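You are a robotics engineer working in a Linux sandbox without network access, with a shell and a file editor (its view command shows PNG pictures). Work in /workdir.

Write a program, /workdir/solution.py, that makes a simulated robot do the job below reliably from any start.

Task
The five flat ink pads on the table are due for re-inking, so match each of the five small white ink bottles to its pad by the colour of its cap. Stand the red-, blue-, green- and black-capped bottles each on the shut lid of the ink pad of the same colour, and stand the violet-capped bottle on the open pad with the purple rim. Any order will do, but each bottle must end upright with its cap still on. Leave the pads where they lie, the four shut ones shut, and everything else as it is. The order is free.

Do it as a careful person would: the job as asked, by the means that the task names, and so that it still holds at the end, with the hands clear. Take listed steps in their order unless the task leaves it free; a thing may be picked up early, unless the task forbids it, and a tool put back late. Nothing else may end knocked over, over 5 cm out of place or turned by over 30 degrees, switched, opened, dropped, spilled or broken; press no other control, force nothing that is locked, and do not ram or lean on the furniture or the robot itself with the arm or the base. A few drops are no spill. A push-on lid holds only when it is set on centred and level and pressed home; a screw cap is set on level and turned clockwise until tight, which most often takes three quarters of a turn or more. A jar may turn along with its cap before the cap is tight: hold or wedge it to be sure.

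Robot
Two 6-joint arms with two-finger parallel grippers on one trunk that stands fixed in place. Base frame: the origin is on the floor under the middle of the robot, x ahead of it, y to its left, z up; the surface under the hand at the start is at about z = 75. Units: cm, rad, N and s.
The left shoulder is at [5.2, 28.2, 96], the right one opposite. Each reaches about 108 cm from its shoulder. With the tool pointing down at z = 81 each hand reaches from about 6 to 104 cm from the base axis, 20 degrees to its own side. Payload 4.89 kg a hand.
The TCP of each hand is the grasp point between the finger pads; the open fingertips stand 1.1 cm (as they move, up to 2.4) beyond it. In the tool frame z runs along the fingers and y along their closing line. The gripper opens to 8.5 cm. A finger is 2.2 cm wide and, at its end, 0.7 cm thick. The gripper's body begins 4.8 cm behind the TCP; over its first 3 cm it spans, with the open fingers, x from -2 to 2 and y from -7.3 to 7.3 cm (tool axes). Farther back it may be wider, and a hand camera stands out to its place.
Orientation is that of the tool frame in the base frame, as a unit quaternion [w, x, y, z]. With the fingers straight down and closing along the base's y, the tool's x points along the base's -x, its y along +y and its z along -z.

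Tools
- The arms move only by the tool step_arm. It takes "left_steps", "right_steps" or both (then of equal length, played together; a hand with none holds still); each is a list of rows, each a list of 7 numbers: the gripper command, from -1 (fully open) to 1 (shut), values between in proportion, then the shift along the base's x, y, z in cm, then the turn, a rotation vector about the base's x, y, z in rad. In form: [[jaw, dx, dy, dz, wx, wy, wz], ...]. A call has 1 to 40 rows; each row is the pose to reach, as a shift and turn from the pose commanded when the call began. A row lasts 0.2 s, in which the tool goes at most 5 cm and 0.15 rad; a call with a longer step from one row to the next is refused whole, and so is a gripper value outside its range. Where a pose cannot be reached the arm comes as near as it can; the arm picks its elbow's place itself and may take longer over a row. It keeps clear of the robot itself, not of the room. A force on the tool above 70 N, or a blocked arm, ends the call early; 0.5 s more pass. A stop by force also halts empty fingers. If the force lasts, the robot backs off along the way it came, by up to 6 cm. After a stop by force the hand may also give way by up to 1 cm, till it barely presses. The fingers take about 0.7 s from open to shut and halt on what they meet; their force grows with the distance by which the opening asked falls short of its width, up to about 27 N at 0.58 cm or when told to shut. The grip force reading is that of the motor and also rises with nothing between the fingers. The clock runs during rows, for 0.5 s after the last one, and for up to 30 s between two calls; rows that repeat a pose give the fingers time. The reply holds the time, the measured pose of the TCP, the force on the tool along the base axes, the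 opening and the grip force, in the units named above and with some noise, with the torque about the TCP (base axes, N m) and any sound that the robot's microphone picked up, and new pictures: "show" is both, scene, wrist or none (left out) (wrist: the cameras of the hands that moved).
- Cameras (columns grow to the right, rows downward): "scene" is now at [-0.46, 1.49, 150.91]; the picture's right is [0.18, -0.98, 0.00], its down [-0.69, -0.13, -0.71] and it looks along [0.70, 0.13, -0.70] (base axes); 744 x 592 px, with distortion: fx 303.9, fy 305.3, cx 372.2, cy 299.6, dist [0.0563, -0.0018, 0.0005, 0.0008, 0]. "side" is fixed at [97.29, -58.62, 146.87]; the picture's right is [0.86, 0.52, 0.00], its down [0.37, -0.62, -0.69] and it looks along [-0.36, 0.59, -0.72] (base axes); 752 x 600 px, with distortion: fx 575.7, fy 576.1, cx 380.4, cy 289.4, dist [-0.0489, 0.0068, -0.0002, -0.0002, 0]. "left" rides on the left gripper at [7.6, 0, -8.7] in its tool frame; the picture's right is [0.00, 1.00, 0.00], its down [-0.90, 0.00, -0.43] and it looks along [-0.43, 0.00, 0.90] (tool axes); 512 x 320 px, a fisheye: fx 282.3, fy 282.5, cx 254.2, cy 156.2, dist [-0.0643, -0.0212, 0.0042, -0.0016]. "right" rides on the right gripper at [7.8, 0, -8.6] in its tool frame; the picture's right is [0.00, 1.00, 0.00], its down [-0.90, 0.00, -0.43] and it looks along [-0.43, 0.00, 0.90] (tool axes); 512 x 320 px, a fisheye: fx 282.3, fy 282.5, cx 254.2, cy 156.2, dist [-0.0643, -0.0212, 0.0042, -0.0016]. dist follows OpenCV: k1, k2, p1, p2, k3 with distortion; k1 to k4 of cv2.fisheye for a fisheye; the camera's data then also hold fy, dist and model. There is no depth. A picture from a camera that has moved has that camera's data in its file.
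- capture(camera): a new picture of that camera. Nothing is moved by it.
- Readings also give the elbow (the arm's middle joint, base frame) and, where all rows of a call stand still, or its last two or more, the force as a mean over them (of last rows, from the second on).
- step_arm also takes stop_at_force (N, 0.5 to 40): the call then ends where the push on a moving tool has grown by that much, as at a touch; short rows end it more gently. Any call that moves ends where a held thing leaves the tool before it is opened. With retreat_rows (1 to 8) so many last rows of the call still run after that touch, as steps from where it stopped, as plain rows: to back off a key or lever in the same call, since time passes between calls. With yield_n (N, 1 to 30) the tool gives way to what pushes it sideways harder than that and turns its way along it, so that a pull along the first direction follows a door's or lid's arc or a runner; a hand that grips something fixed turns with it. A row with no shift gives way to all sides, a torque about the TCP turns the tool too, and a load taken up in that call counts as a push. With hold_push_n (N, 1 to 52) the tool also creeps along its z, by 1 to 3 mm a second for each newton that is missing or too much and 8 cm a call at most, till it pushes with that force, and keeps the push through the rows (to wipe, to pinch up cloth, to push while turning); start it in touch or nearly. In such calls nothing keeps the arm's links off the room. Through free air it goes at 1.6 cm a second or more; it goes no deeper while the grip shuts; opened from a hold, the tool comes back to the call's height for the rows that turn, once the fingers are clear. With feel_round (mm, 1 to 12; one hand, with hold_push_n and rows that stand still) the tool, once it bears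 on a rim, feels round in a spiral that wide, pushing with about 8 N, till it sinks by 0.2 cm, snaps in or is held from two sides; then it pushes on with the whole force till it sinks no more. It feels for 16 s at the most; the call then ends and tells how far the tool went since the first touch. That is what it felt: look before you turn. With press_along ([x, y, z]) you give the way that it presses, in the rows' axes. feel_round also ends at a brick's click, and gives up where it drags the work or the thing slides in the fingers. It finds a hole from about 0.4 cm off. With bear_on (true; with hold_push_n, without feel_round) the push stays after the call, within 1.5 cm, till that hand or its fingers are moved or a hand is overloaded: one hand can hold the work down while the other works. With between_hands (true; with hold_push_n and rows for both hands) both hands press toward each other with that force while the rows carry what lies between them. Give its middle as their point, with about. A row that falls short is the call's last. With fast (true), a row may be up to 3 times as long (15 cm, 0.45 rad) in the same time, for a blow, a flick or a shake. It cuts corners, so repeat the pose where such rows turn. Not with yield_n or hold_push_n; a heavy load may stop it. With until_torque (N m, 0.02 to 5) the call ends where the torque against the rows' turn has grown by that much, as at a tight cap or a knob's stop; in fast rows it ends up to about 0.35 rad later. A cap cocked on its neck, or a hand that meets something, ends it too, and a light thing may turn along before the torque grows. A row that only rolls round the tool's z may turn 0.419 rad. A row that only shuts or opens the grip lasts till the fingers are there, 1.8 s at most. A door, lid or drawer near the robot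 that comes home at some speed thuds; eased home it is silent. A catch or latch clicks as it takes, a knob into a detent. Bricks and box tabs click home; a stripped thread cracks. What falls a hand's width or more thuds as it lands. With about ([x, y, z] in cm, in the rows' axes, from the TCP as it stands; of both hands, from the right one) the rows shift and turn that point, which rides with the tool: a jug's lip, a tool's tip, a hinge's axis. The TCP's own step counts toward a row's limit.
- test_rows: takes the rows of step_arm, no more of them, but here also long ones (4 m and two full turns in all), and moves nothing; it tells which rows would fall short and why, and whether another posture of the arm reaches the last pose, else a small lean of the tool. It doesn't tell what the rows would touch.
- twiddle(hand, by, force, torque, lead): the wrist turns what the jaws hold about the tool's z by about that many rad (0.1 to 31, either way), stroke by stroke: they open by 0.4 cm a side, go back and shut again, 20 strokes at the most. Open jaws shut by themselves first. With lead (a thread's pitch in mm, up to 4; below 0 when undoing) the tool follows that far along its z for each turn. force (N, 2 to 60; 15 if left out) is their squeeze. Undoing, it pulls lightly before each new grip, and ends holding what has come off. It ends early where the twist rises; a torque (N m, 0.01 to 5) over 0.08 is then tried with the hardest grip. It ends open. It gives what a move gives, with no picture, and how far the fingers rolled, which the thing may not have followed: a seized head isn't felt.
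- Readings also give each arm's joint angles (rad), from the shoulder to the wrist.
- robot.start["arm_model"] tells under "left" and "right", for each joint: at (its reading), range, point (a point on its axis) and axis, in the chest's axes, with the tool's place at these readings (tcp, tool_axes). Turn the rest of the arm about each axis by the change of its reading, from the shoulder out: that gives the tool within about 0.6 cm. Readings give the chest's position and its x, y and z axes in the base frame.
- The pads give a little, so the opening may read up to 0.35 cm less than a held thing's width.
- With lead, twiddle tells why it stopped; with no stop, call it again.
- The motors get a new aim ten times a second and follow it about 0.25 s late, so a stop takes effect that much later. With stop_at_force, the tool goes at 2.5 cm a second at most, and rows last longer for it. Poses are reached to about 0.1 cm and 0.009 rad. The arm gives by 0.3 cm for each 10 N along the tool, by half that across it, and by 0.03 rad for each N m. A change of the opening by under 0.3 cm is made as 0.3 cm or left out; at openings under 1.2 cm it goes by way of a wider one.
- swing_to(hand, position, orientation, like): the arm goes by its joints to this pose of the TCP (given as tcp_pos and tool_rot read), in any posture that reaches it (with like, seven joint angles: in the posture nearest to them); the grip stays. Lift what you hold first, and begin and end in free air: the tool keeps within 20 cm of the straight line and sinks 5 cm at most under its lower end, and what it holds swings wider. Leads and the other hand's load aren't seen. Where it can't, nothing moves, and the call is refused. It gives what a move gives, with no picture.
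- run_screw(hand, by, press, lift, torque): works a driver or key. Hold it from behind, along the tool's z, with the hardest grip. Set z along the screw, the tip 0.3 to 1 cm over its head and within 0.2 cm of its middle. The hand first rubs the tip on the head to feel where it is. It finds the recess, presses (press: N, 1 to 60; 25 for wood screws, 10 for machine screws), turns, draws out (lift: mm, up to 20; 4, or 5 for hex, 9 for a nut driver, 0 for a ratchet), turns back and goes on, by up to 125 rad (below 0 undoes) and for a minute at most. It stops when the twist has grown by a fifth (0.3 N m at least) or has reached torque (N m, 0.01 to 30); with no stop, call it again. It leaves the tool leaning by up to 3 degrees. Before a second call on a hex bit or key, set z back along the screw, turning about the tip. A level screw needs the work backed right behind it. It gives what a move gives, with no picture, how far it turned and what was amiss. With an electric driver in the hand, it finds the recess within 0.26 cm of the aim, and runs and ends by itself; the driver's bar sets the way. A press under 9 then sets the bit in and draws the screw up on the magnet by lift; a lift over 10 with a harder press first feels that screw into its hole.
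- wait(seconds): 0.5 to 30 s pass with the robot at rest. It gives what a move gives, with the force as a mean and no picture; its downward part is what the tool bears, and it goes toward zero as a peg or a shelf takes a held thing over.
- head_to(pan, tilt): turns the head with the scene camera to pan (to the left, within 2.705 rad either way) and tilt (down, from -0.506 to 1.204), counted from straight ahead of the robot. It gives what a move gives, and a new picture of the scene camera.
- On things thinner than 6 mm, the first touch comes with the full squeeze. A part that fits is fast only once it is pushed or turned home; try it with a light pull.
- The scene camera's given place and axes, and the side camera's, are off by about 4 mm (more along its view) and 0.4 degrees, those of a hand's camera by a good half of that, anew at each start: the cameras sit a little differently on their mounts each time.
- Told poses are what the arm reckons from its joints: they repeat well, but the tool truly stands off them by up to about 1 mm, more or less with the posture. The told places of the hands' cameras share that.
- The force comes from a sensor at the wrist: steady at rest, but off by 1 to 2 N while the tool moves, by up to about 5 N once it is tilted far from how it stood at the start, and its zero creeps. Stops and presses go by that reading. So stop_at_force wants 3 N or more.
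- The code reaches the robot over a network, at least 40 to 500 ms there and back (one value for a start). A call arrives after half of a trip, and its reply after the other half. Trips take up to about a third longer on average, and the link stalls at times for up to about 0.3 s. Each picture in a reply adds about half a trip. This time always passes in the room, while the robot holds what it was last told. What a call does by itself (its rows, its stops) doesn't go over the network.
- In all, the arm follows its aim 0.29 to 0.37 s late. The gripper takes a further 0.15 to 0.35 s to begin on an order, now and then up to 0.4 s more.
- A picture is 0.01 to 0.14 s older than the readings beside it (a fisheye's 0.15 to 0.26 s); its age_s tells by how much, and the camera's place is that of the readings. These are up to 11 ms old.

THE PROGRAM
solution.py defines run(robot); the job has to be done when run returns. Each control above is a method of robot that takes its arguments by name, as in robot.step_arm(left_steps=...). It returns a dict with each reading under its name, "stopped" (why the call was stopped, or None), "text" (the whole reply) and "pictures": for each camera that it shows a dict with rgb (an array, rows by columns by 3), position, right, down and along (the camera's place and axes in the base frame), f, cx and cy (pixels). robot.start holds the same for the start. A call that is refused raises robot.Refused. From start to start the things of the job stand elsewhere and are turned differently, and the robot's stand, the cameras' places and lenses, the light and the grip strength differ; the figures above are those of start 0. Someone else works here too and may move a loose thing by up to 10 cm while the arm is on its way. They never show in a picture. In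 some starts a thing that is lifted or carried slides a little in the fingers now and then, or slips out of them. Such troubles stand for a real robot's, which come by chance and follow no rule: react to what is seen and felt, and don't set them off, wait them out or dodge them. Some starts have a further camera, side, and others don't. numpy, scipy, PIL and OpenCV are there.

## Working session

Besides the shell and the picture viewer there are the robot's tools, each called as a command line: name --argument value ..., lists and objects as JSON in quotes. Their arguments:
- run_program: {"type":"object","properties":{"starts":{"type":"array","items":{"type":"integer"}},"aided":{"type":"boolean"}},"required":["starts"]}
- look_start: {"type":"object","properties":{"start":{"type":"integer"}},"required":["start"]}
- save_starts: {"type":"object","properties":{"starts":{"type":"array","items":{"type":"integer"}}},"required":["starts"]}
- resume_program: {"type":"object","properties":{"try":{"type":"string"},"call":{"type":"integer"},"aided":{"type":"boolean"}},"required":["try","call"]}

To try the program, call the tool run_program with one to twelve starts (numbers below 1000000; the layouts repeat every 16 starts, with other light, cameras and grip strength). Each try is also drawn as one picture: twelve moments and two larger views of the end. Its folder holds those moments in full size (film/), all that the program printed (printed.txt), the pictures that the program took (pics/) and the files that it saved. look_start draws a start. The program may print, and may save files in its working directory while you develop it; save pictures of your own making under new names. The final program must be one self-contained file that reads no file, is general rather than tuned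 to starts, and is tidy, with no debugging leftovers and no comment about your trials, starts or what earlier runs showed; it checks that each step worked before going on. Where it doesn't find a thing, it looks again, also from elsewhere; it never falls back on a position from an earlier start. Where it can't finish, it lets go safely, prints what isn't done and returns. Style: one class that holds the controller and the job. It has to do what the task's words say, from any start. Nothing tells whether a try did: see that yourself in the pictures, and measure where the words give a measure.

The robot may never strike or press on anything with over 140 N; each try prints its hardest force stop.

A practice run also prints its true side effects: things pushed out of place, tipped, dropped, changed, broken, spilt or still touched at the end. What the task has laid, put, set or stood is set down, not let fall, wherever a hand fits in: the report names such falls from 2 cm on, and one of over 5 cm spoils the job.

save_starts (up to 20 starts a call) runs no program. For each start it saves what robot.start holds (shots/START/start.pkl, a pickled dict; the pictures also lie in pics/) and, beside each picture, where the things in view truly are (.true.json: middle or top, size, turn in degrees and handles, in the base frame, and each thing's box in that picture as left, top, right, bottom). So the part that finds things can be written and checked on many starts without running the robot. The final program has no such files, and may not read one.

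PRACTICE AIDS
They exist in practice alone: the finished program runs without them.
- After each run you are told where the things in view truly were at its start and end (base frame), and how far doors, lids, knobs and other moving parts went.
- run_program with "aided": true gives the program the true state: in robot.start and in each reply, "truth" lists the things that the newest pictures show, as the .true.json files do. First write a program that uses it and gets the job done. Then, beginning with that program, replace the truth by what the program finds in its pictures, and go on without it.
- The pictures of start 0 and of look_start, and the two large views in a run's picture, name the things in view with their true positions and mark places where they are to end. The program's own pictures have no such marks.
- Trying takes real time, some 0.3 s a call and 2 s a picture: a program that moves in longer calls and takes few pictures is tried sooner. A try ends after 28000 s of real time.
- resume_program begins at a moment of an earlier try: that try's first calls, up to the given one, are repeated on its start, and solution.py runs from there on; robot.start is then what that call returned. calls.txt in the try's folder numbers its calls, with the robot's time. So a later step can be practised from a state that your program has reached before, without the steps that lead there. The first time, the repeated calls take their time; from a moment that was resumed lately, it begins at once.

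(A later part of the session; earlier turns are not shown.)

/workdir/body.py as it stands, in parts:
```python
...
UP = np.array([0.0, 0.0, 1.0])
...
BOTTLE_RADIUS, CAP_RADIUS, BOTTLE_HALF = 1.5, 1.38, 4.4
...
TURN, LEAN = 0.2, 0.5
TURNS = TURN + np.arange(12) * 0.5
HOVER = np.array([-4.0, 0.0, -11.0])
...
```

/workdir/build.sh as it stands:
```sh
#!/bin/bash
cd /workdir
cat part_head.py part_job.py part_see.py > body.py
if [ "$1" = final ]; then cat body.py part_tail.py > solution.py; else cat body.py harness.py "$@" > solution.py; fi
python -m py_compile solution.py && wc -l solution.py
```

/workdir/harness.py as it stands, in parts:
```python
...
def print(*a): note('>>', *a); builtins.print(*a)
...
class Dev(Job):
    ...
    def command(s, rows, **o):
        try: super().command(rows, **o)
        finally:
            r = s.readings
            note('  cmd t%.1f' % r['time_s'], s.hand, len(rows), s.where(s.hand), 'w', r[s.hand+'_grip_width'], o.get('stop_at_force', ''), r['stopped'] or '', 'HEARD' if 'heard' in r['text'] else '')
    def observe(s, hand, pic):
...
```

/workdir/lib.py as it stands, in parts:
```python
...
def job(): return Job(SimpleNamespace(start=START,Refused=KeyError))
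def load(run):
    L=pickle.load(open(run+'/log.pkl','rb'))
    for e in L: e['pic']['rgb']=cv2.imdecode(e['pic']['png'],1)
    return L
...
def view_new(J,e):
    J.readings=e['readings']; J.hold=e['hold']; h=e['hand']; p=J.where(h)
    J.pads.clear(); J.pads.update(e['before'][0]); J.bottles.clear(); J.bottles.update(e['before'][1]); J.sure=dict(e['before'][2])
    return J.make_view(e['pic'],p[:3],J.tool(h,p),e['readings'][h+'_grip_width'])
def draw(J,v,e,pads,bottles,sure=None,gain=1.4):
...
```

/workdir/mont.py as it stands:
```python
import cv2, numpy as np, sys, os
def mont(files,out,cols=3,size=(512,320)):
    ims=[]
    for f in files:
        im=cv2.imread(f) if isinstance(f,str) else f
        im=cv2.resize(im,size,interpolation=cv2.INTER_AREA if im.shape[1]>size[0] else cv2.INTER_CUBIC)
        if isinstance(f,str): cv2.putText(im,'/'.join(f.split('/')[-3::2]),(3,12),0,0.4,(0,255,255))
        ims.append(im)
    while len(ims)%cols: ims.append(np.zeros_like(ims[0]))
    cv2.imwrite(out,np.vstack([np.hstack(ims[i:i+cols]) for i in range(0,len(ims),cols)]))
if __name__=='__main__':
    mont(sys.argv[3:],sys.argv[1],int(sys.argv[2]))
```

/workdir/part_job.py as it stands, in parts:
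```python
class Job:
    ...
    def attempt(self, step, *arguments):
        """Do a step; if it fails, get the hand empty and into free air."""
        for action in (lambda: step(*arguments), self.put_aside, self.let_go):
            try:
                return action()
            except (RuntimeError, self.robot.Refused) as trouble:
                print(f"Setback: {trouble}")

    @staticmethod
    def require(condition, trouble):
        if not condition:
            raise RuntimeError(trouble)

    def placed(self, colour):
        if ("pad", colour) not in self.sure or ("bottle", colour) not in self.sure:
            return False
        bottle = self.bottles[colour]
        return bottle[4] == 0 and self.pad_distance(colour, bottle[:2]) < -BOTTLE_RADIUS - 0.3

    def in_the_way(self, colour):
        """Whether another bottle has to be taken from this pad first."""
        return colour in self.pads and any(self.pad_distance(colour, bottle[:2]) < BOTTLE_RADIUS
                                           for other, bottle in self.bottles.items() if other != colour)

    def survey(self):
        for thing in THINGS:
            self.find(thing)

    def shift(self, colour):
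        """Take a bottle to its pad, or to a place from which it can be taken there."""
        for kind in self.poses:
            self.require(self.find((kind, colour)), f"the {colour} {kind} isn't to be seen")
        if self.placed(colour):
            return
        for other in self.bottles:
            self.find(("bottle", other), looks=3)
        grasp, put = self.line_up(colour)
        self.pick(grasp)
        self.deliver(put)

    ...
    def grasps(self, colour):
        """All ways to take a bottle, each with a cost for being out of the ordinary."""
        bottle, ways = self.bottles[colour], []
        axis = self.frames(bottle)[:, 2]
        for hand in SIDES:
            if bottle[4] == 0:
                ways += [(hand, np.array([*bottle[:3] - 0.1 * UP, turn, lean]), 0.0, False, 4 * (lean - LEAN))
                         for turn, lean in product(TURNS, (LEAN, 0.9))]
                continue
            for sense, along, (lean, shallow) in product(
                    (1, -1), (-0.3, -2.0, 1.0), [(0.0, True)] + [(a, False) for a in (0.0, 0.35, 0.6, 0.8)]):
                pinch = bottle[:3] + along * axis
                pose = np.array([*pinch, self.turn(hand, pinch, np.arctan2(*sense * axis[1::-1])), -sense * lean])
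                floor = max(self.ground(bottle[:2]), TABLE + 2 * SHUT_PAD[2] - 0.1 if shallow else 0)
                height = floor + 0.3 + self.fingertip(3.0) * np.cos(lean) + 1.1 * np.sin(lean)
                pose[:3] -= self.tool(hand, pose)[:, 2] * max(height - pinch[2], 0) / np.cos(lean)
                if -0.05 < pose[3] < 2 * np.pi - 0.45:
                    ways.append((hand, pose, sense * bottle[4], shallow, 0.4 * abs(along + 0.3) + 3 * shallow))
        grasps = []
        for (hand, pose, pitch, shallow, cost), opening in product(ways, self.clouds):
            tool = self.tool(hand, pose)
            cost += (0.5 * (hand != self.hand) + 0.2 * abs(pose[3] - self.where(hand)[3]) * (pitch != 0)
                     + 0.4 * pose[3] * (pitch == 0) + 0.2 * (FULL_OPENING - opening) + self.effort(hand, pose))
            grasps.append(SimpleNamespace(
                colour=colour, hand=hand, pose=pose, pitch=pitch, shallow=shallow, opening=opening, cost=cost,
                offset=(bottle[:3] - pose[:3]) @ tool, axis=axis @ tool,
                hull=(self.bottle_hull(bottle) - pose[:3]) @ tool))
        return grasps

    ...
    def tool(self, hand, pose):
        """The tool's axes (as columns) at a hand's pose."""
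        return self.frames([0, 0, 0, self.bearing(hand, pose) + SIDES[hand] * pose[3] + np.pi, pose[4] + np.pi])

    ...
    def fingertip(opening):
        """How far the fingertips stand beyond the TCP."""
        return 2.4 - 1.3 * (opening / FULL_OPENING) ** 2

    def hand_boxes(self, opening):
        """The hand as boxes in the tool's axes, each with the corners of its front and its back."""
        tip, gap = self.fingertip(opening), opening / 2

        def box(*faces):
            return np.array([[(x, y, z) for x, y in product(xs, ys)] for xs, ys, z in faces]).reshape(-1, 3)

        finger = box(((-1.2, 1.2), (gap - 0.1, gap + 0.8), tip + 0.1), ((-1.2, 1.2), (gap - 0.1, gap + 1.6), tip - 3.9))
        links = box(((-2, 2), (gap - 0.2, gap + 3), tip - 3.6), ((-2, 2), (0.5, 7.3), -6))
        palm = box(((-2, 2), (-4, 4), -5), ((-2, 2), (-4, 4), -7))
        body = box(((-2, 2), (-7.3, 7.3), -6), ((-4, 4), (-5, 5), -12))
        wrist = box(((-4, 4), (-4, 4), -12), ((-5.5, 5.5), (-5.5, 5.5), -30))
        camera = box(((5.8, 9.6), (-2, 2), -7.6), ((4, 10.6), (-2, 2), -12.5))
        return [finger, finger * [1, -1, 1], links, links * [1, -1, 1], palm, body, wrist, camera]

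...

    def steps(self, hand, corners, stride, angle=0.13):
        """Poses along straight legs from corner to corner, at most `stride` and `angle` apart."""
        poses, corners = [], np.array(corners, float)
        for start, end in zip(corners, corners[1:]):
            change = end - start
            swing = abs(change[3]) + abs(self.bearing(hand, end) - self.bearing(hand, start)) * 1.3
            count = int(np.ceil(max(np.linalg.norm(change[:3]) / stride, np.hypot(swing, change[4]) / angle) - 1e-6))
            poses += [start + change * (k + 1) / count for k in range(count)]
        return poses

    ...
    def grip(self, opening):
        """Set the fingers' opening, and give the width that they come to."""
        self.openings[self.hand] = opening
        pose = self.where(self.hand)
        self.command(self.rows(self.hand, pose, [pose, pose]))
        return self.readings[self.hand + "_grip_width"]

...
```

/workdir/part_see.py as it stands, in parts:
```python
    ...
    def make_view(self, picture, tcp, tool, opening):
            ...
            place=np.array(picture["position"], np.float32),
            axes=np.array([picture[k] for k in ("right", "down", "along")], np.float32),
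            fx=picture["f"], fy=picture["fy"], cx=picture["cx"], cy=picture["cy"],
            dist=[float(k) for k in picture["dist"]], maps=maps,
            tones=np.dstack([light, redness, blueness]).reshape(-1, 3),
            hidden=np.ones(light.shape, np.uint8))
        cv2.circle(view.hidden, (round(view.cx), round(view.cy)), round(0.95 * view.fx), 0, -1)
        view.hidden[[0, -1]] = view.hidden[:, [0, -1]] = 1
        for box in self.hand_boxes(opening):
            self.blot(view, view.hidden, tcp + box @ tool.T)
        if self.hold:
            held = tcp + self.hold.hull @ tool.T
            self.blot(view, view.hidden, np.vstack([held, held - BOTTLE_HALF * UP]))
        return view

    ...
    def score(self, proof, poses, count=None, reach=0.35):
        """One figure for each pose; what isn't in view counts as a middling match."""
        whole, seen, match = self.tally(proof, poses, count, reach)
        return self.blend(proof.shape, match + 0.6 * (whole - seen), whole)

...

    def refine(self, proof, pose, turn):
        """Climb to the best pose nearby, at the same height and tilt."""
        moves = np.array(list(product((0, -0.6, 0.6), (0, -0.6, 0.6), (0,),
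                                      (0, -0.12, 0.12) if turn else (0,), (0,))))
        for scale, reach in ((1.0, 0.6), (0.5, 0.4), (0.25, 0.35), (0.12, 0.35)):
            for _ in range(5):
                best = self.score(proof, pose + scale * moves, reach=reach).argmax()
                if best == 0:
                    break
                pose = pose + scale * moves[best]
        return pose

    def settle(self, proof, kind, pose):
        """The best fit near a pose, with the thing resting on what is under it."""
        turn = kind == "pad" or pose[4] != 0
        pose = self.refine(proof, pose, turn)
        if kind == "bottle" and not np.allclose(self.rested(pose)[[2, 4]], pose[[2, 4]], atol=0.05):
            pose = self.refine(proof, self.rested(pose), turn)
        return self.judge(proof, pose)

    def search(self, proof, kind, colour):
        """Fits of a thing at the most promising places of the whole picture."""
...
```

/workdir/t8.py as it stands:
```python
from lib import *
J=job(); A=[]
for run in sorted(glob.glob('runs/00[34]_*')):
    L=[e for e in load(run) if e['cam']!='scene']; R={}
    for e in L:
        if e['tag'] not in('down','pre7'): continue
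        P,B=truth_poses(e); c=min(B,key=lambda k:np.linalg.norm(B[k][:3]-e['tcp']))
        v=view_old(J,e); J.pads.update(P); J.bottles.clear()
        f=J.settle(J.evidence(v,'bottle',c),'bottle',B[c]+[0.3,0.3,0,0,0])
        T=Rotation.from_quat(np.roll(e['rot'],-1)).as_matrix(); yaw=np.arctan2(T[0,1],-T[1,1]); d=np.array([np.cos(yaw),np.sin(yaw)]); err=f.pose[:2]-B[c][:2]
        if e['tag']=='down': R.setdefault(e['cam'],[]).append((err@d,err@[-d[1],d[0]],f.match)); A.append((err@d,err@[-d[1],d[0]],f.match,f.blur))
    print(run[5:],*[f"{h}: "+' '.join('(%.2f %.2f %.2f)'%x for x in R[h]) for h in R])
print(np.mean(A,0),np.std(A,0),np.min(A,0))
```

```bash
cd /workdir && python - <<'E'
s=open('part_see.py').read()
a=s.index("    def refine(self"); b=s.index("    def settle(self")
s=s[:a]+'''    def refine(self, proof, start, turn):
        """Climb to the best pose nearby, at the same height and tilt: with long steps, and without."""
        moves = np.array(list(product((0, -0.6, 0.6), (0, -0.6, 0.6), (0,),
                                      (0, -0.12, 0.12) if turn else (0,), (0,))))
        tops = []
        for scales in ((1.0, 0.5, 0.25, 0.12), (0.4, 0.12)):
            pose = start
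            for scale in scales:
                for _ in range(5):
                    best = self.score(proof, pose + scale * moves, reach=max(0.35, 0.6 * scale)).argmax()
                    if best == 0:
                        break
                    pose = pose + scale * moves[best]
            tops.append(pose)
        return tops[self.score(proof, tops).argmax()]

'''+s[b:]
s=s.replace("for box in self.hand_boxes(opening):","for box in self.finger_boxes(opening):")
open('part_see.py','w').write(s)
s=open('part_job.py').read()
a=s.index("    def hand_boxes(self"); b=s.index("    def steps(self")
s=s[:a]+'''    @staticmethod
    def box(*faces):
        """The corners of a box in the tool's axes, from its two faces, each (x span, y span, z)."""
        return np.array([(x, y, z) for xs, ys, z in faces for x, y in product(xs, ys)], float)

    def finger_boxes(self, opening):
        tip, gap = self.fingertip(opening), opening / 2
        finger = self.box(((-1.2, 1.2), (gap - 0.1, gap + 0.8), tip + 0.1),
                          ((-1.2, 1.2), (gap - 0.1, gap + 1.6), tip - 3.9))
        links = self.box(((-2, 2), (gap - 0.2, gap + 3), tip - 3.6), ((-2, 2), (1.2, 7.3), -6))
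        return [box * [1, side, 1] for box in (finger, links) for side in (1, -1)]

    def hand_cloud(self, opening):
        """Points of the space that a hand sweeps from its hover to a grip."""
        body = self.box(((-2, 2), (-7.3, 7.3), -4.8), ((-4, 4), (-5, 5), -12))
        wrist = self.box(((-4, 4), (-4, 4), -12), ((-5.5, 5.5), (-5.5, 5.5), -30))
        camera = self.box(((5.8, 9.6), (-2, 2), -7.6), ((4, 10.6), (-2, 2), -12.5))
        shares = [(1 - t, t) for t in np.linspace(0, 1, 4)]
        weights = np.array([np.einsum("i,j,k", *mix).ravel() for mix in product(shares, repeat=3)])
        opened = np.vstack([weights @ box for box in self.finger_boxes(opening) + [body, wrist, camera]])
        return np.vstack([weights @ box for box in self.finger_boxes(2 * BOTTLE_RADIUS)]
                         + [opened + share * HOVER for share in np.linspace(0, 1, 5)])

'''+s[b:]
s=s.replace('''                ways += [(hand, np.array([*bottle[:3] - 0.1 * UP, turn, lean]), 0.0, False, 4 * (lean - LEAN))
                         for turn, lean in product(TURNS, (LEAN, 0.9))]
''','''                for turn, lean in product(TURNS, (LEAN, 0.9)):
                    pose = np.array([*bottle[:3], turn, lean])
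                    pose[:2] -= self.tool(hand, pose)[:2, 2]
                    ways.append((hand, pose, 0.0, False, 4 * (lean - LEAN)))
''')
open('part_job.py','w').write(s)
s=open('harness.py').read()
s=s.replace("r['stopped'] or ''","(r['stopped'] or '')[26:50]").replace("r[s.hand+'_grip_width'],","r[s.hand+'_grip_width'], 'f', r[s.hand+'_grip_force'],")
open('harness.py','w').write(s)
E
./build.sh; python t8.py | tail -7
cat > rep.py <<'E'
import sys,glob,pickle,numpy as np,re
from scipy.optimize import linear_sum_assignment as lsa
for run in sorted(glob.glob(f'/workdir/runs/{sys.argv[1]}_*'),key=lambda r:int(r.split('start')[1])):
    T=open(run+'/out.txt').read().split('\n'); L=pickle.load(open(run+'/log.pkl','rb'))
    print('==',run.split('/')[-1],T[-2],len(L),'pics; widths',' '.join(sorted(set(re.findall(r' w ([23]\.\d)',' '.join(T))))))
    for l in T:
        if re.search('>>|DOUBT|MOVED|UNREACHED|LYING',l) and 'All five' not in l: print('    ',l[:170])
E
```

```text
948 solution.py
004_start4 right: (-0.21 0.02 0.84) (-0.17 -0.08 0.85) (0.74 -0.19 0.75) left: (-0.21 -0.03 0.89) (-0.31 0.01 0.88)
004_start5 right: (-0.19 0.12 0.91) (-0.20 0.12 0.91) (-0.13 0.05 0.90) left: (-0.25 0.04 0.90) (-0.17 0.09 0.90)
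004_start6 right: (0.19 0.08 0.90) (0.20 -0.13 0.88) (0.24 -0.08 0.89) left: (0.01 0.17 0.91) (-0.02 0.14 0.90)
004_start7 right: (-0.16 0.03 0.91) (-0.21 0.03 0.91) (-0.15 0.04 0.90) left: (0.02 -0.15 0.86) (-0.10 0.03 0.87)
004_start8 right: (0.00 0.00 0.89) (-0.01 -0.10 0.89) (0.06 -0.12 0.89) left: (0.09 -0.14 0.84) (0.08 0.12 0.88)
004_start9 right: (0.02 0.06 0.89) (-0.00 0.00 0.88) (0.10 -0.02 0.89) left: (-0.12 0.09 0.87) (-0.13 0.10 0.88)
[-0.02 -0.01  0.88 11.74] [0.19 0.13 0.03 0.28] [-0.31 -0.31  0.75 11.4 ]
```

run_program --starts '[16,17,18,19,20,21,22,23]' --aided true

```text
start 16: the program ran to its end; ended at 196 s after 69 calls; force stops 0; side effects: none; picture: runs/007_start16/film.png
truly, at the start (base frame, cm): roll-on pad ink middle [65.0, -10.0, 79.2], turned -90.0 degrees; hinged ink pad middle [83.7, 31.6, 75.6], turned 63.0 degrees; roll-on pad ink middle [65.0, -22.0, 79.2], turned -90.0 degrees; hinged ink pad middle [75.1, 7.6, 75.6], turned 27.0 degrees; roll-on pad ink middle [65.0, 26.0, 79.2], turned -90.0 degrees; hinged ink pad middle [79.9, -7.0, 75.6], turned 128.0 degrees; roll-on pad ink middle [65.0, 14.0, 79.2], turned -90.0 degrees; hinged ink pad middle [74.8, -29.9, 75.6], turned 108.0 degrees; roll-on pad ink middle [65.0, 2.0, 79.2], turned -90.0 degrees; stamp pad middle [90.6, -20.2, 75.7], turned -86.0 degrees; ink bottle cap middle [65.0, 26.0, 82.5], turned -90.0 degrees; ink bottle cap middle [65.0, 14.0, 82.5], turned -90.0 degrees; ink bottle cap middle [65.0, -22.0, 82.5], turned -90.0 degrees; ink bottle cap middle [65.0, -10.0, 82.5], turned -90.0 degrees; ink bottle cap middle [65.0, 2.0, 82.5], turned -90.0 degrees; red ink pad lid middle [83.8, 31.6, 76.4], turned to -0.0 degrees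 (shut 0.0, open 125.0)
truly, at the end (base frame, cm): roll-on pad ink middle [83.9, 31.4, 80.9], turned -55.0 degrees; hinged ink pad middle [83.7, 31.6, 75.6], turned 63.0 degrees; roll-on pad ink middle [75.4, 7.1, 80.9], turned -73.0 degrees; hinged ink pad middle [75.1, 7.6, 75.6], turned 27.0 degrees; roll-on pad ink middle [79.9, -7.0, 80.9], turned -116.0 degrees; hinged ink pad middle [79.9, -7.0, 75.6], turned 128.0 degrees; roll-on pad ink middle [74.7, -29.6, 80.9], turned -129.0 degrees; hinged ink pad middle [74.8, -29.9, 75.6], turned 108.0 degrees; roll-on pad ink middle [90.9, -20.0, 80.4], turned -135.0 degrees; stamp pad middle [90.6, -20.2, 75.7], turned -86.0 degrees
truly, parts that move: red ink pad lid turns from 0 (shut) to 125 (open) degrees: -0 at the start, -0 to -0 on the way, -0 at the end; blue ink pad lid turns from 0 (shut) to 125 (open) degrees: -0 at the start, -0 to -0 on the way, -0 at the end; black ink pad lid turns from 0 (shut) to 125 (open) degrees: -0 at the start, -0 to -0 on the way, -0 at the end; green ink pad lid turns from 0 (shut) to 125 (open) degrees: -0 at the start, -0 to -0 on the way, -0 at the end
All five bottles stand on their pads.

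start 17: the program ran to its end; ended at 229 s after 83 calls; force stops 0; side effects: none; picture: runs/007_start17/film.png
truly, at the start (base frame, cm): roll-on pad ink middle [65.0, -15.0, 79.2], turned -90.0 degrees; hinged ink pad middle [78.2, 23.0, 75.6], turned -66.0 degrees; roll-on pad ink middle [65.0, -27.0, 79.2], turned -90.0 degrees; hinged ink pad middle [80.4, 4.2, 75.6], turned 159.0 degrees; roll-on pad ink middle [65.0, 21.0, 79.2], turned -90.0 degrees; hinged ink pad middle [74.6, -16.5, 75.6], turned -15.0 degrees; roll-on pad ink middle [65.0, 9.0, 79.2], turned -90.0 degrees; hinged ink pad middle [67.5, -37.4, 75.6], turned -62.0 degrees; roll-on pad ink middle [65.0, -3.0, 79.2], turned -90.0 degrees; stamp pad middle [92.3, -21.6, 75.7], turned -66.0 degrees; ink bottle cap middle [65.0, 9.0, 82.5], turned -90.0 degrees; ink bottle cap middle [65.0, 21.0, 82.5], turned -90.0 degrees; ink bottle cap middle [65.0, -27.0, 82.5], turned -90.0 degrees; black ink pad lid middle [67.4, -37.4, 76.4], turned to -0.0 degrees (shut 0.0, open 125.0); ink bottle cap middle [65.0, -3.0, 82.5], turned -90.0 degrees; ink bottle cap middle [65.0, -15.0, 82.5], turned -90.0 degrees
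truly, at the end (base frame, cm): roll-on pad ink middle [78.0, 22.8, 80.9], turned -61.0 degrees; hinged ink pad middle [78.2, 23.0, 75.6], turned -66.0 degrees; roll-on pad ink middle [80.6, 4.3, 80.9], turned -129.0 degrees; hinged ink pad middle [80.4, 4.2, 75.6], turned 159.0 degrees; roll-on pad ink middle [74.5, -16.5, 80.9], turned -60.0 degrees; hinged ink pad middle [74.6, -16.5, 75.6], turned -15.0 degrees; roll-on pad ink middle [67.6, -37.5, 80.9], turned -127.0 degrees; hinged ink pad middle [67.5, -37.4, 75.6], turned -62.0 degrees; roll-on pad ink middle [92.3, -21.5, 80.4], turned -139.0 degrees; stamp pad middle [92.3, -21.6, 75.7], turned -66.0 degrees; ink bottle cap middle [67.6, -37.5, 84.1], turned -127.0 degrees
truly, parts that move: black ink pad lid turns from 0 (shut) to 125 (open) degrees: -0 at the start, -0 to -0 on the way, -0 at the end; red ink pad lid turns from 0 (shut) to 125 (open) degrees: -0 at the start, -0 to -0 on the way, -0 at the end; blue ink pad lid turns from 0 (shut) to 125 (open) degrees: -0 at the start, -0 to -0 on the way, -0 at the end; green ink pad lid turns from 0 (shut) to 125 (open) degrees: -0 at the start, -0 to -0 on the way, -0 at the end
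All five bottles stand on their pads.

start 18: the program ran to its end; ended at 207 s after 74 calls; force stops 0; side effects: none; picture: runs/007_start18/film.png
truly, at the start (base frame, cm): roll-on pad ink middle [60.0, -10.0, 79.2], turned -90.0 degrees; hinged ink pad middle [76.9, 22.8, 75.6], turned -114.0 degrees; roll-on pad ink middle [60.0, -22.0, 79.2], turned -90.0 degrees; hinged ink pad middle [74.7, 11.4, 75.6], turned -2.0 degrees; roll-on pad ink middle [60.0, 26.0, 79.2], turned -90.0 degrees; hinged ink pad middle [72.1, -8.4, 75.6], turned 74.0 degrees; roll-on pad ink middle [60.0, 14.0, 79.2], turned -90.0 degrees; hinged ink pad middle [70.0, -30.7, 75.6], turned 71.0 degrees; roll-on pad ink middle [60.0, 2.0, 79.2], turned -90.0 degrees; stamp pad middle [84.3, -13.9, 75.7], turned -157.0 degrees; ink bottle cap middle [60.0, -22.0, 82.5], turned -90.0 degrees; ink bottle cap middle [60.0, 26.0, 82.5], turned -90.0 degrees; ink bottle cap middle [60.0, 14.0, 82.5], turned -90.0 degrees; ink bottle cap middle [60.0, -10.0, 82.5], turned -90.0 degrees; black ink pad lid middle [70.1, -30.7, 76.4], turned to -0.0 degrees (shut 0.0, open 125.0); ink bottle cap middle [60.0, 2.0, 82.5], turned -90.0 degrees
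truly, at the end (base frame, cm): roll-on pad ink middle [76.8, 22.7, 80.9], turned -61.0 degrees; hinged ink pad middle [76.9, 22.8, 75.6], turned -114.0 degrees; roll-on pad ink middle [75.0, 11.6, 80.9], turned -73.0 degrees; hinged ink pad middle [74.7, 11.4, 75.6], turned -2.0 degrees; roll-on pad ink middle [72.0, -8.3, 80.9], turned -139.0 degrees; hinged ink pad middle [72.1, -8.4, 75.6], turned 74.0 degrees; roll-on pad ink middle [70.1, -30.9, 80.9], turned -126.0 degrees; hinged ink pad middle [70.0, -30.7, 75.6], turned 71.0 degrees; roll-on pad ink middle [84.7, -13.7, 80.4], turned -138.0 degrees; stamp pad middle [84.3, -13.9, 75.7], turned -157.0 degrees
truly, parts that move: black ink pad lid turns from 0 (shut) to 125 (open) degrees: -0 at the start, -0 to -0 on the way, -0 at the end; red ink pad lid turns from 0 (shut) to 125 (open) degrees: -0 at the start, -0 to -0 on the way, -0 at the end; blue ink pad lid turns from 0 (shut) to 125 (open) degrees: -0 at the start, -0 to -0 on the way, -0 at the end; green ink pad lid turns from 0 (shut) to 125 (open) degrees: -0 at the start, -0 to -0 on the way, -0 at the end
All five bottles stand on their pads.

start 19: the program ran to its end; ended at 313 s after 115 calls; force stops 0; side effects: none; picture: runs/007_start19/film.png
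truly, at the start (base frame, cm): roll-on pad ink middle [60.0, -5.0, 79.2], turned -90.0 degrees; hinged ink pad middle [74.6, 41.8, 75.6], turned 148.0 degrees; roll-on pad ink middle [60.0, -17.0, 79.2], turned -90.0 degrees; hinged ink pad middle [69.7, 13.5, 75.6], turned -147.0 degrees; roll-on pad ink middle [60.0, 31.0, 79.2], turned -90.0 degrees; hinged ink pad middle [70.6, 0.4, 75.6], turned 28.0 degrees; roll-on pad ink middle [60.0, 19.0, 79.2], turned -90.0 degrees; hinged ink pad middle [69.5, -19.0, 75.6], turned -1.0 degrees; roll-on pad ink middle [60.0, 7.0, 79.2], turned -90.0 degrees; stamp pad middle [90.6, -2.5, 75.7], turned -96.0 degrees; ink bottle cap middle [60.0, -17.0, 82.5], turned -90.0 degrees; ink bottle cap middle [60.0, 31.0, 82.5], turned -90.0 degrees; ink bottle cap middle [60.0, -5.0, 82.5], turned -90.0 degrees; ink bottle cap middle [60.0, 19.0, 82.5], turned -90.0 degrees; ink bottle cap middle [60.0, 7.0, 82.5], turned -90.0 degrees; black ink pad lid middle [69.5, -19.1, 76.4], turned to -0.0 degrees (shut 0.0, open 125.0)
truly, at the end (base frame, cm): roll-on pad ink middle [75.0, 41.8, 80.9], turned -40.0 degrees; hinged ink pad middle [74.6, 41.8, 75.6], turned 148.0 degrees; roll-on pad ink middle [69.8, 13.6, 80.9], turned -76.0 degrees; hinged ink pad middle [69.7, 13.5, 75.6], turned -147.0 degrees; roll-on pad ink middle [70.8, 0.3, 80.9], turned -112.0 degrees; hinged ink pad middle [70.6, 0.4, 75.6], turned 28.0 degrees; roll-on pad ink middle [69.3, -19.0, 81.2], turned 116.0 degrees; hinged ink pad middle [69.5, -19.0, 75.6], turned -1.0 degrees; roll-on pad ink middle [91.1, -2.0, 80.4], turned -138.0 degrees; stamp pad middle [90.6, -2.5, 75.7], turned -96.0 degrees
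truly, parts that move: black ink pad lid turns from 0 (shut) to 125 (open) degrees: -0 at the start, -0 to -0 on the way, -0 at the end; red ink pad lid turns from 0 (shut) to 125 (open) degrees: -0 at the start, -0 to -0 on the way, -0 at the end; blue ink pad lid turns from 0 (shut) to 125 (open) degrees: -0 at the start, -0 to -0 on the way, -0 at the end; green ink pad lid turns from 0 (shut) to 125 (open) degrees: -0 at the start, -0 to -0 on the way, -0 at the end
Setback: the black bottle slipped from the fingers
All five bottles stand on their pads.

start 20: the program ran to its end; ended at 244 s after 89 calls; force stops 0; side effects: none; picture: runs/007_start20/film.png
truly, at the start (base frame, cm): roll-on pad ink middle [60.0, -5.0, 79.2], turned -90.0 degrees; hinged ink pad middle [75.8, 31.2, 75.6], turned -118.0 degrees; roll-on pad ink middle [60.0, -17.0, 79.2], turned -90.0 degrees; hinged ink pad middle [73.3, 10.1, 75.6], turned -120.0 degrees; roll-on pad ink middle [60.0, 31.0, 79.2], turned -90.0 degrees; hinged ink pad middle [78.9, -7.0, 75.6], turned -99.0 degrees; roll-on pad ink middle [60.0, 19.0, 79.2], turned -90.0 degrees; hinged ink pad middle [72.1, -31.0, 75.6], turned 141.0 degrees; roll-on pad ink middle [60.0, 7.0, 79.2], turned -90.0 degrees; stamp pad middle [92.4, -15.4, 75.7], turned 26.0 degrees; ink bottle cap middle [60.0, -17.0, 82.5], turned -90.0 degrees; ink bottle cap middle [60.0, -5.0, 82.5], turned -90.0 degrees; ink bottle cap middle [60.0, 31.0, 82.5], turned -90.0 degrees; ink bottle cap middle [60.0, 19.0, 82.5], turned -90.0 degrees; ink bottle cap middle [60.0, 7.0, 82.5], turned -90.0 degrees; black ink pad lid middle [72.1, -31.0, 76.4], turned to -0.0 degrees (shut 0.0, open 125.0)
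truly, at the end (base frame, cm): roll-on pad ink middle [76.0, 31.5, 80.9], turned -51.0 degrees; hinged ink pad middle [75.8, 31.2, 75.6], turned -118.0 degrees; roll-on pad ink middle [73.3, 10.1, 80.9], turned -61.0 degrees; hinged ink pad middle [73.3, 10.1, 75.6], turned -120.0 degrees; roll-on pad ink middle [79.2, -7.0, 80.9], turned -112.0 degrees; hinged ink pad middle [78.9, -7.0, 75.6], turned -99.0 degrees; roll-on pad ink middle [72.5, -31.2, 80.9], turned -134.0 degrees; hinged ink pad middle [72.1, -31.0, 75.6], turned 141.0 degrees; roll-on pad ink middle [93.2, -15.5, 80.4], turned -145.0 degrees; stamp pad middle [92.4, -15.4, 75.7], turned 26.0 degrees
truly, parts that move: black ink pad lid turns from 0 (shut) to 125 (open) degrees: -0 at the start, -0 to -0 on the way, -0 at the end; red ink pad lid turns from 0 (shut) to 125 (open) degrees: -0 at the start, -0 to -0 on the way, -0 at the end; blue ink pad lid turns from 0 (shut) to 125 (open) degrees: -0 at the start, -0 to -0 on the way, -0 at the end; green ink pad lid turns from 0 (shut) to 125 (open) degrees: -0 at the start, -0 to -0 on the way, -0 at the end
Setback: the blue bottle slipped from the fingers
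All five bottles stand on their pads.

start 21: the program ran to its end; ended at 322 s after 118 calls; force stops 0; side effects: none; picture: runs/007_start21/film.png
truly, at the start (base frame, cm): roll-on pad ink middle [60.0, -10.0, 79.2], turned -90.0 degrees; hinged ink pad middle [72.4, 29.2, 75.6], turned -29.0 degrees; roll-on pad ink middle [60.0, -22.0, 79.2], turned -90.0 degrees; hinged ink pad middle [71.6, 10.9, 75.6], turned 152.0 degrees; roll-on pad ink middle [60.0, 26.0, 79.2], turned -90.0 degrees; hinged ink pad middle [73.6, -14.1, 75.6], turned 20.0 degrees; roll-on pad ink middle [60.0, 14.0, 79.2], turned -90.0 degrees; hinged ink pad middle [72.6, -33.7, 75.6], turned -126.0 degrees; roll-on pad ink middle [60.0, 2.0, 79.2], turned -90.0 degrees; stamp pad middle [86.2, -15.6, 75.7], turned 144.0 degrees; ink bottle cap middle [60.0, 26.0, 82.5], turned -90.0 degrees; ink bottle cap middle [60.0, -22.0, 82.5], turned -90.0 degrees; ink bottle cap middle [60.0, 14.0, 82.5], turned -90.0 degrees; ink bottle cap middle [60.0, -10.0, 82.5], turned -90.0 degrees; green ink pad lid middle [73.6, -14.2, 76.4], turned to -0.0 degrees (shut 0.0, open 125.0); red ink pad lid middle [72.4, 29.1, 76.4], turned to -0.0 degrees (shut 0.0, open 125.0)
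truly, at the end (base frame, cm): roll-on pad ink middle [72.5, 29.5, 80.9], turned -138.0 degrees; hinged ink pad middle [72.4, 29.2, 75.6], turned -29.0 degrees; roll-on pad ink middle [71.8, 10.6, 80.9], turned -44.0 degrees; hinged ink pad middle [71.7, 10.9, 75.6], turned 151.0 degrees; roll-on pad ink middle [73.7, -14.3, 80.9], turned -121.0 degrees; hinged ink pad middle [73.6, -14.1, 75.6], turned 20.0 degrees; roll-on pad ink middle [72.3, -33.7, 80.9], turned -130.0 degrees; hinged ink pad middle [72.6, -33.7, 75.6], turned -126.0 degrees; roll-on pad ink middle [86.2, -15.4, 80.4], turned -139.0 degrees; stamp pad middle [86.2, -15.6, 75.7], turned 144.0 degrees
truly, parts that move: green ink pad lid turns from 0 (shut) to 125 (open) degrees: -0 at the start, -0 to -0 on the way, -0 at the end; red ink pad lid turns from 0 (shut) to 125 (open) degrees: -0 at the start, -0 to -0 on the way, -0 at the end; blue ink pad lid turns from 0 (shut) to 125 (open) degrees: -0 at the start, -0 to -0 on the way, -0 at the end; black ink pad lid turns from 0 (shut) to 125 (open) degrees: -0 at the start, -0 to -0 on the way, -0 at the end
Setback: the red bottle slipped from the fingers
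Setback: the red bottle slipped from the fingers
All five bottles stand on their pads.

start 22: the program ran to its end; ended at 204 s after 75 calls; force stops 0; side effects: none; picture: runs/007_start22/film.png
truly, at the start (base frame, cm): roll-on pad ink middle [60.0, -15.0, 79.2], turned -90.0 degrees; hinged ink pad middle [69.2, 20.5, 75.6], turned -73.0 degrees; roll-on pad ink middle [60.0, -27.0, 79.2], turned -90.0 degrees; hinged ink pad middle [70.3, 2.9, 75.6], turned -139.0 degrees; roll-on pad ink middle [60.0, 21.0, 79.2], turned -90.0 degrees; hinged ink pad middle [74.9, -10.8, 75.6], turned -57.0 degrees; roll-on pad ink middle [60.0, 9.0, 79.2], turned -90.0 degrees; hinged ink pad middle [72.3, -28.5, 75.6], turned -96.0 degrees; roll-on pad ink middle [60.0, -3.0, 79.2], turned -90.0 degrees; stamp pad middle [94.6, -24.1, 75.7], turned -56.0 degrees; ink bottle cap middle [60.0, 21.0, 82.5], turned -90.0 degrees; ink bottle cap middle [60.0, -27.0, 82.5], turned -90.0 degrees; ink bottle cap middle [60.0, -15.0, 82.5], turned -90.0 degrees; ink bottle cap middle [60.0, 9.0, 82.5], turned -90.0 degrees; red ink pad lid middle [69.1, 20.5, 76.4], turned to -0.0 degrees (shut 0.0, open 125.0); ink bottle cap middle [60.0, -3.0, 82.5], turned -90.0 degrees
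truly, at the end (base frame, cm): roll-on pad ink middle [69.7, 20.2, 80.9], turned -62.0 degrees; hinged ink pad middle [69.2, 20.5, 75.6], turned -73.0 degrees; roll-on pad ink middle [70.3, 2.6, 80.9], turned -71.0 degrees; hinged ink pad middle [70.3, 2.9, 75.6], turned -139.0 degrees; roll-on pad ink middle [74.9, -10.9, 80.9], turned -118.0 degrees; hinged ink pad middle [74.9, -10.8, 75.6], turned -57.0 degrees; roll-on pad ink middle [72.5, -28.7, 80.9], turned -123.0 degrees; hinged ink pad middle [72.3, -28.5, 75.6], turned -96.0 degrees; roll-on pad ink middle [95.0, -24.1, 80.4], turned -138.0 degrees; stamp pad middle [94.6, -24.1, 75.7], turned -56.0 degrees
truly, parts that move: red ink pad lid turns from 0 (shut) to 125 (open) degrees: -0 at the start, -0 to -0 on the way, -0 at the end; blue ink pad lid turns from 0 (shut) to 125 (open) degrees: -0 at the start, -0 to -0 on the way, -0 at the end; green ink pad lid turns from 0 (shut) to 125 (open) degrees: -0 at the start, -0 to -0 on the way, -0 at the end; black ink pad lid turns from 0 (shut) to 125 (open) degrees: -0 at the start, -0 to -0 on the way, -0 at the end; pre-inked stamp top slides from 0 (shut) to 8 (open) mm: -0 at the start, -0 to -0 on the way, -0 at the end
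All five bottles stand on their pads.

start 23: the program ran to its end; ended at 180 s after 72 calls; force stops 0; side effects: none; picture: runs/007_start23/film.png
truly, at the start (base frame, cm): roll-on pad ink middle [60.0, -5.0, 79.2], turned -90.0 degrees; hinged ink pad middle [71.9, 26.4, 75.6], turned -91.0 degrees; roll-on pad ink middle [60.0, -17.0, 79.2], turned -90.0 degrees; hinged ink pad middle [75.1, 9.7, 75.6], turned -70.0 degrees; roll-on pad ink middle [60.0, 31.0, 79.2], turned -90.0 degrees; hinged ink pad middle [72.7, -8.0, 75.6], turned -79.0 degrees; roll-on pad ink middle [60.0, 19.0, 79.2], turned -90.0 degrees; hinged ink pad middle [69.1, -21.6, 75.6], turned -18.0 degrees; roll-on pad ink middle [60.0, 7.0, 79.2], turned -90.0 degrees; stamp pad middle [86.7, -11.1, 75.7], turned 94.0 degrees; ink bottle cap middle [60.0, 31.0, 82.5], turned -90.0 degrees; red ink pad lid middle [71.8, 26.4, 76.4], turned to -0.0 degrees (shut 0.0, open 125.0); ink bottle cap middle [60.0, 19.0, 82.5], turned -90.0 degrees; ink bottle cap middle [60.0, -17.0, 82.5], turned -90.0 degrees; black ink pad lid middle [69.1, -21.7, 76.4], turned to -0.0 degrees (shut 0.0, open 125.0); blue ink pad lid middle [75.0, 9.7, 76.4], turned to -0.0 degrees (shut 0.0, open 125.0)
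truly, at the end (base frame, cm): roll-on pad ink middle [72.0, 26.4, 80.9], turned -63.0 degrees; hinged ink pad middle [71.9, 26.4, 75.6], turned -91.0 degrees; roll-on pad ink middle [75.2, 9.5, 80.9], turned -79.0 degrees; hinged ink pad middle [75.1, 9.7, 75.6], turned -70.0 degrees; roll-on pad ink middle [73.0, -8.0, 80.9], turned -115.0 degrees; hinged ink pad middle [72.7, -8.0, 75.6], turned -79.0 degrees; roll-on pad ink middle [69.2, -21.6, 80.9], turned -121.0 degrees; hinged ink pad middle [69.1, -21.6, 75.6], turned -18.0 degrees; roll-on pad ink middle [87.0, -11.0, 80.4], turned -141.0 degrees; stamp pad middle [86.7, -11.1, 75.7], turned 94.0 degrees
truly, parts that move: red ink pad lid turns from 0 (shut) to 125 (open) degrees: -0 at the start, -0 to -0 on the way, -0 at the end; black ink pad lid turns from 0 (shut) to 125 (open) degrees: -0 at the start, -0 to -0 on the way, -0 at the end; blue ink pad lid turns from 0 (shut) to 125 (open) degrees: -0 at the start, -0 to -0 on the way, -0 at the end; green ink pad lid turns from 0 (shut) to 125 (open) degrees: -0 at the start, -0 to -0 on the way, -0 at the end
All five bottles stand on their pads.
```

```bash
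cd /workdir && python rep.py 007
```

```text
== 007_start16 time 195.8 34 pics; widths 2.9 3.0
== 007_start17 time 229.1 40 pics; widths 2.9
== 007_start18 time 206.8 37 pics; widths 2.9 3.0
== 007_start19 time 312.4 54 pics; widths 2.9 3.0
     >> Setback: the black bottle slipped from the fingers
      pic 19 travel 0.4s 10 MOVED bottle black [ 68.92 -19.19  81.1    0.     0.  ]->[81.7  -8.85 76.5   1.99  1.57]
      pic 51 travel 0.9s 4 DOUBT bottle black
== 007_start20 time 243.4 40 pics; widths 2.9
     >> Setback: the blue bottle slipped from the fingers
      pic 10 travel 0.3s 10 MOVED bottle blue [71.13  0.81 79.4   0.    0.  ]->[70.55 -3.63 79.4   0.    0.  ]
== 007_start21 time 322.2 50 pics; widths 2.9
     >> Setback: the red bottle slipped from the fingers
      pic 33 travel 0.3s 10 MOVED bottle red [62.69 11.29 79.4   0.    0.  ]->[66.23  3.7  76.5   0.6   1.57]
      plan 0.2s red left [65.98  3.53 77.54  1.97  0.  ] open 8.5  -> [60.  7.] turn 0.20 lean 0.00 LYING cost 0.6 10.1
      plan 0.2s red left [65.52  3.55 77.54  2.03  0.  ] open 8.5  -> [60. -5.] turn 0.20 lean 0.00 LYING cost 0.3 10.4
     >> Setback: the red bottle slipped from the fingers
      pic 39 travel 0.2s 10 MOVED bottle red [61.59  6.89 79.4   0.    0.  ]->[59.17  4.83 76.5   1.6   1.57]
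== 007_start22 time 203.8 37 pics; widths 2.7 2.9 3.0
      pic 35 travel 0.2s 9 DOUBT bottle blue
== 007_start23 time 179.4 36 pics; widths 2.9 3.0
```

```bash
cd /workdir && cat > show.py <<'E'
from lib import *
J=job(); run=sys.argv[1]; L=load('runs/'+run); ims=[]
for i in map(int,sys.argv[2:]):
    e=L[i]; v=view_new(J,e); im=draw(J,v,e,*e['after']); cv2.putText(im,f"{i} {e['caller'][-1]}",(3,14),0,0.5,(0,255,0)); ims.append(im)
mont(ims,'v/a.png',3,(512,320))
E
sed -n '/black bottle slipped/,$p' runs/007_start19/out.txt | grep -v cmd | cut -c1-200 | head -24; python show.py 007_start19 19 20 21 22 24 26 27 51 52
```

```text
>> Setback: the black bottle slipped from the fingers
 pic 19 travel 0.4s 10 MOVED bottle black [ 68.92 -19.19  81.1    0.     0.  ]->[81.7  -8.85 76.5   1.99  1.57]
 plan 0.1s black left [81.34 -8.04 77.65  0.56  0.8 ] open 8.5  -> None turn 2.70 lean -0.77 standing cost 1.3 1.0
 pic 20 travel 0.1s 10 
 plan 0.1s black left [81.34 -7.79 77.65  0.65  0.8 ] open 8.5  -> None turn 2.70 lean -0.77 standing cost 0.9 0.9
 pic 21 pick 0.1s 10 
 pic 22 carry 0.1s 9 
 pic 23 carry 0.1s 9 
 pic 24 lower 0.0s 9 
 pic 25 lower 0.0s 9 
 pic 26 deliver 0.5s 9 
 pic 27 travel 0.3s 9 
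 pic 28 travel 0.3s 9 
 pic 29 travel 0.3s 9 
 pic 30 travel 0.4s 9 
 pic 31 travel 0.4s 9 
 pic 32 travel 0.3s 9 
 pic 33 travel 0.4s 9 
 pic 34 travel 0.5s 9 
 pic 35 travel 0.5s 9 
 pic 36 travel 0.4s 9 
 pic 37 travel 0.1s 10 
 plan 0.0s green left [59.54 31.23 79.4   0.2   0.5 ] open 8.5  -> None turn 0.20 lean 0.50 standing cost 0.1 0.0
 pic 38 travel 0.1s 10 
```

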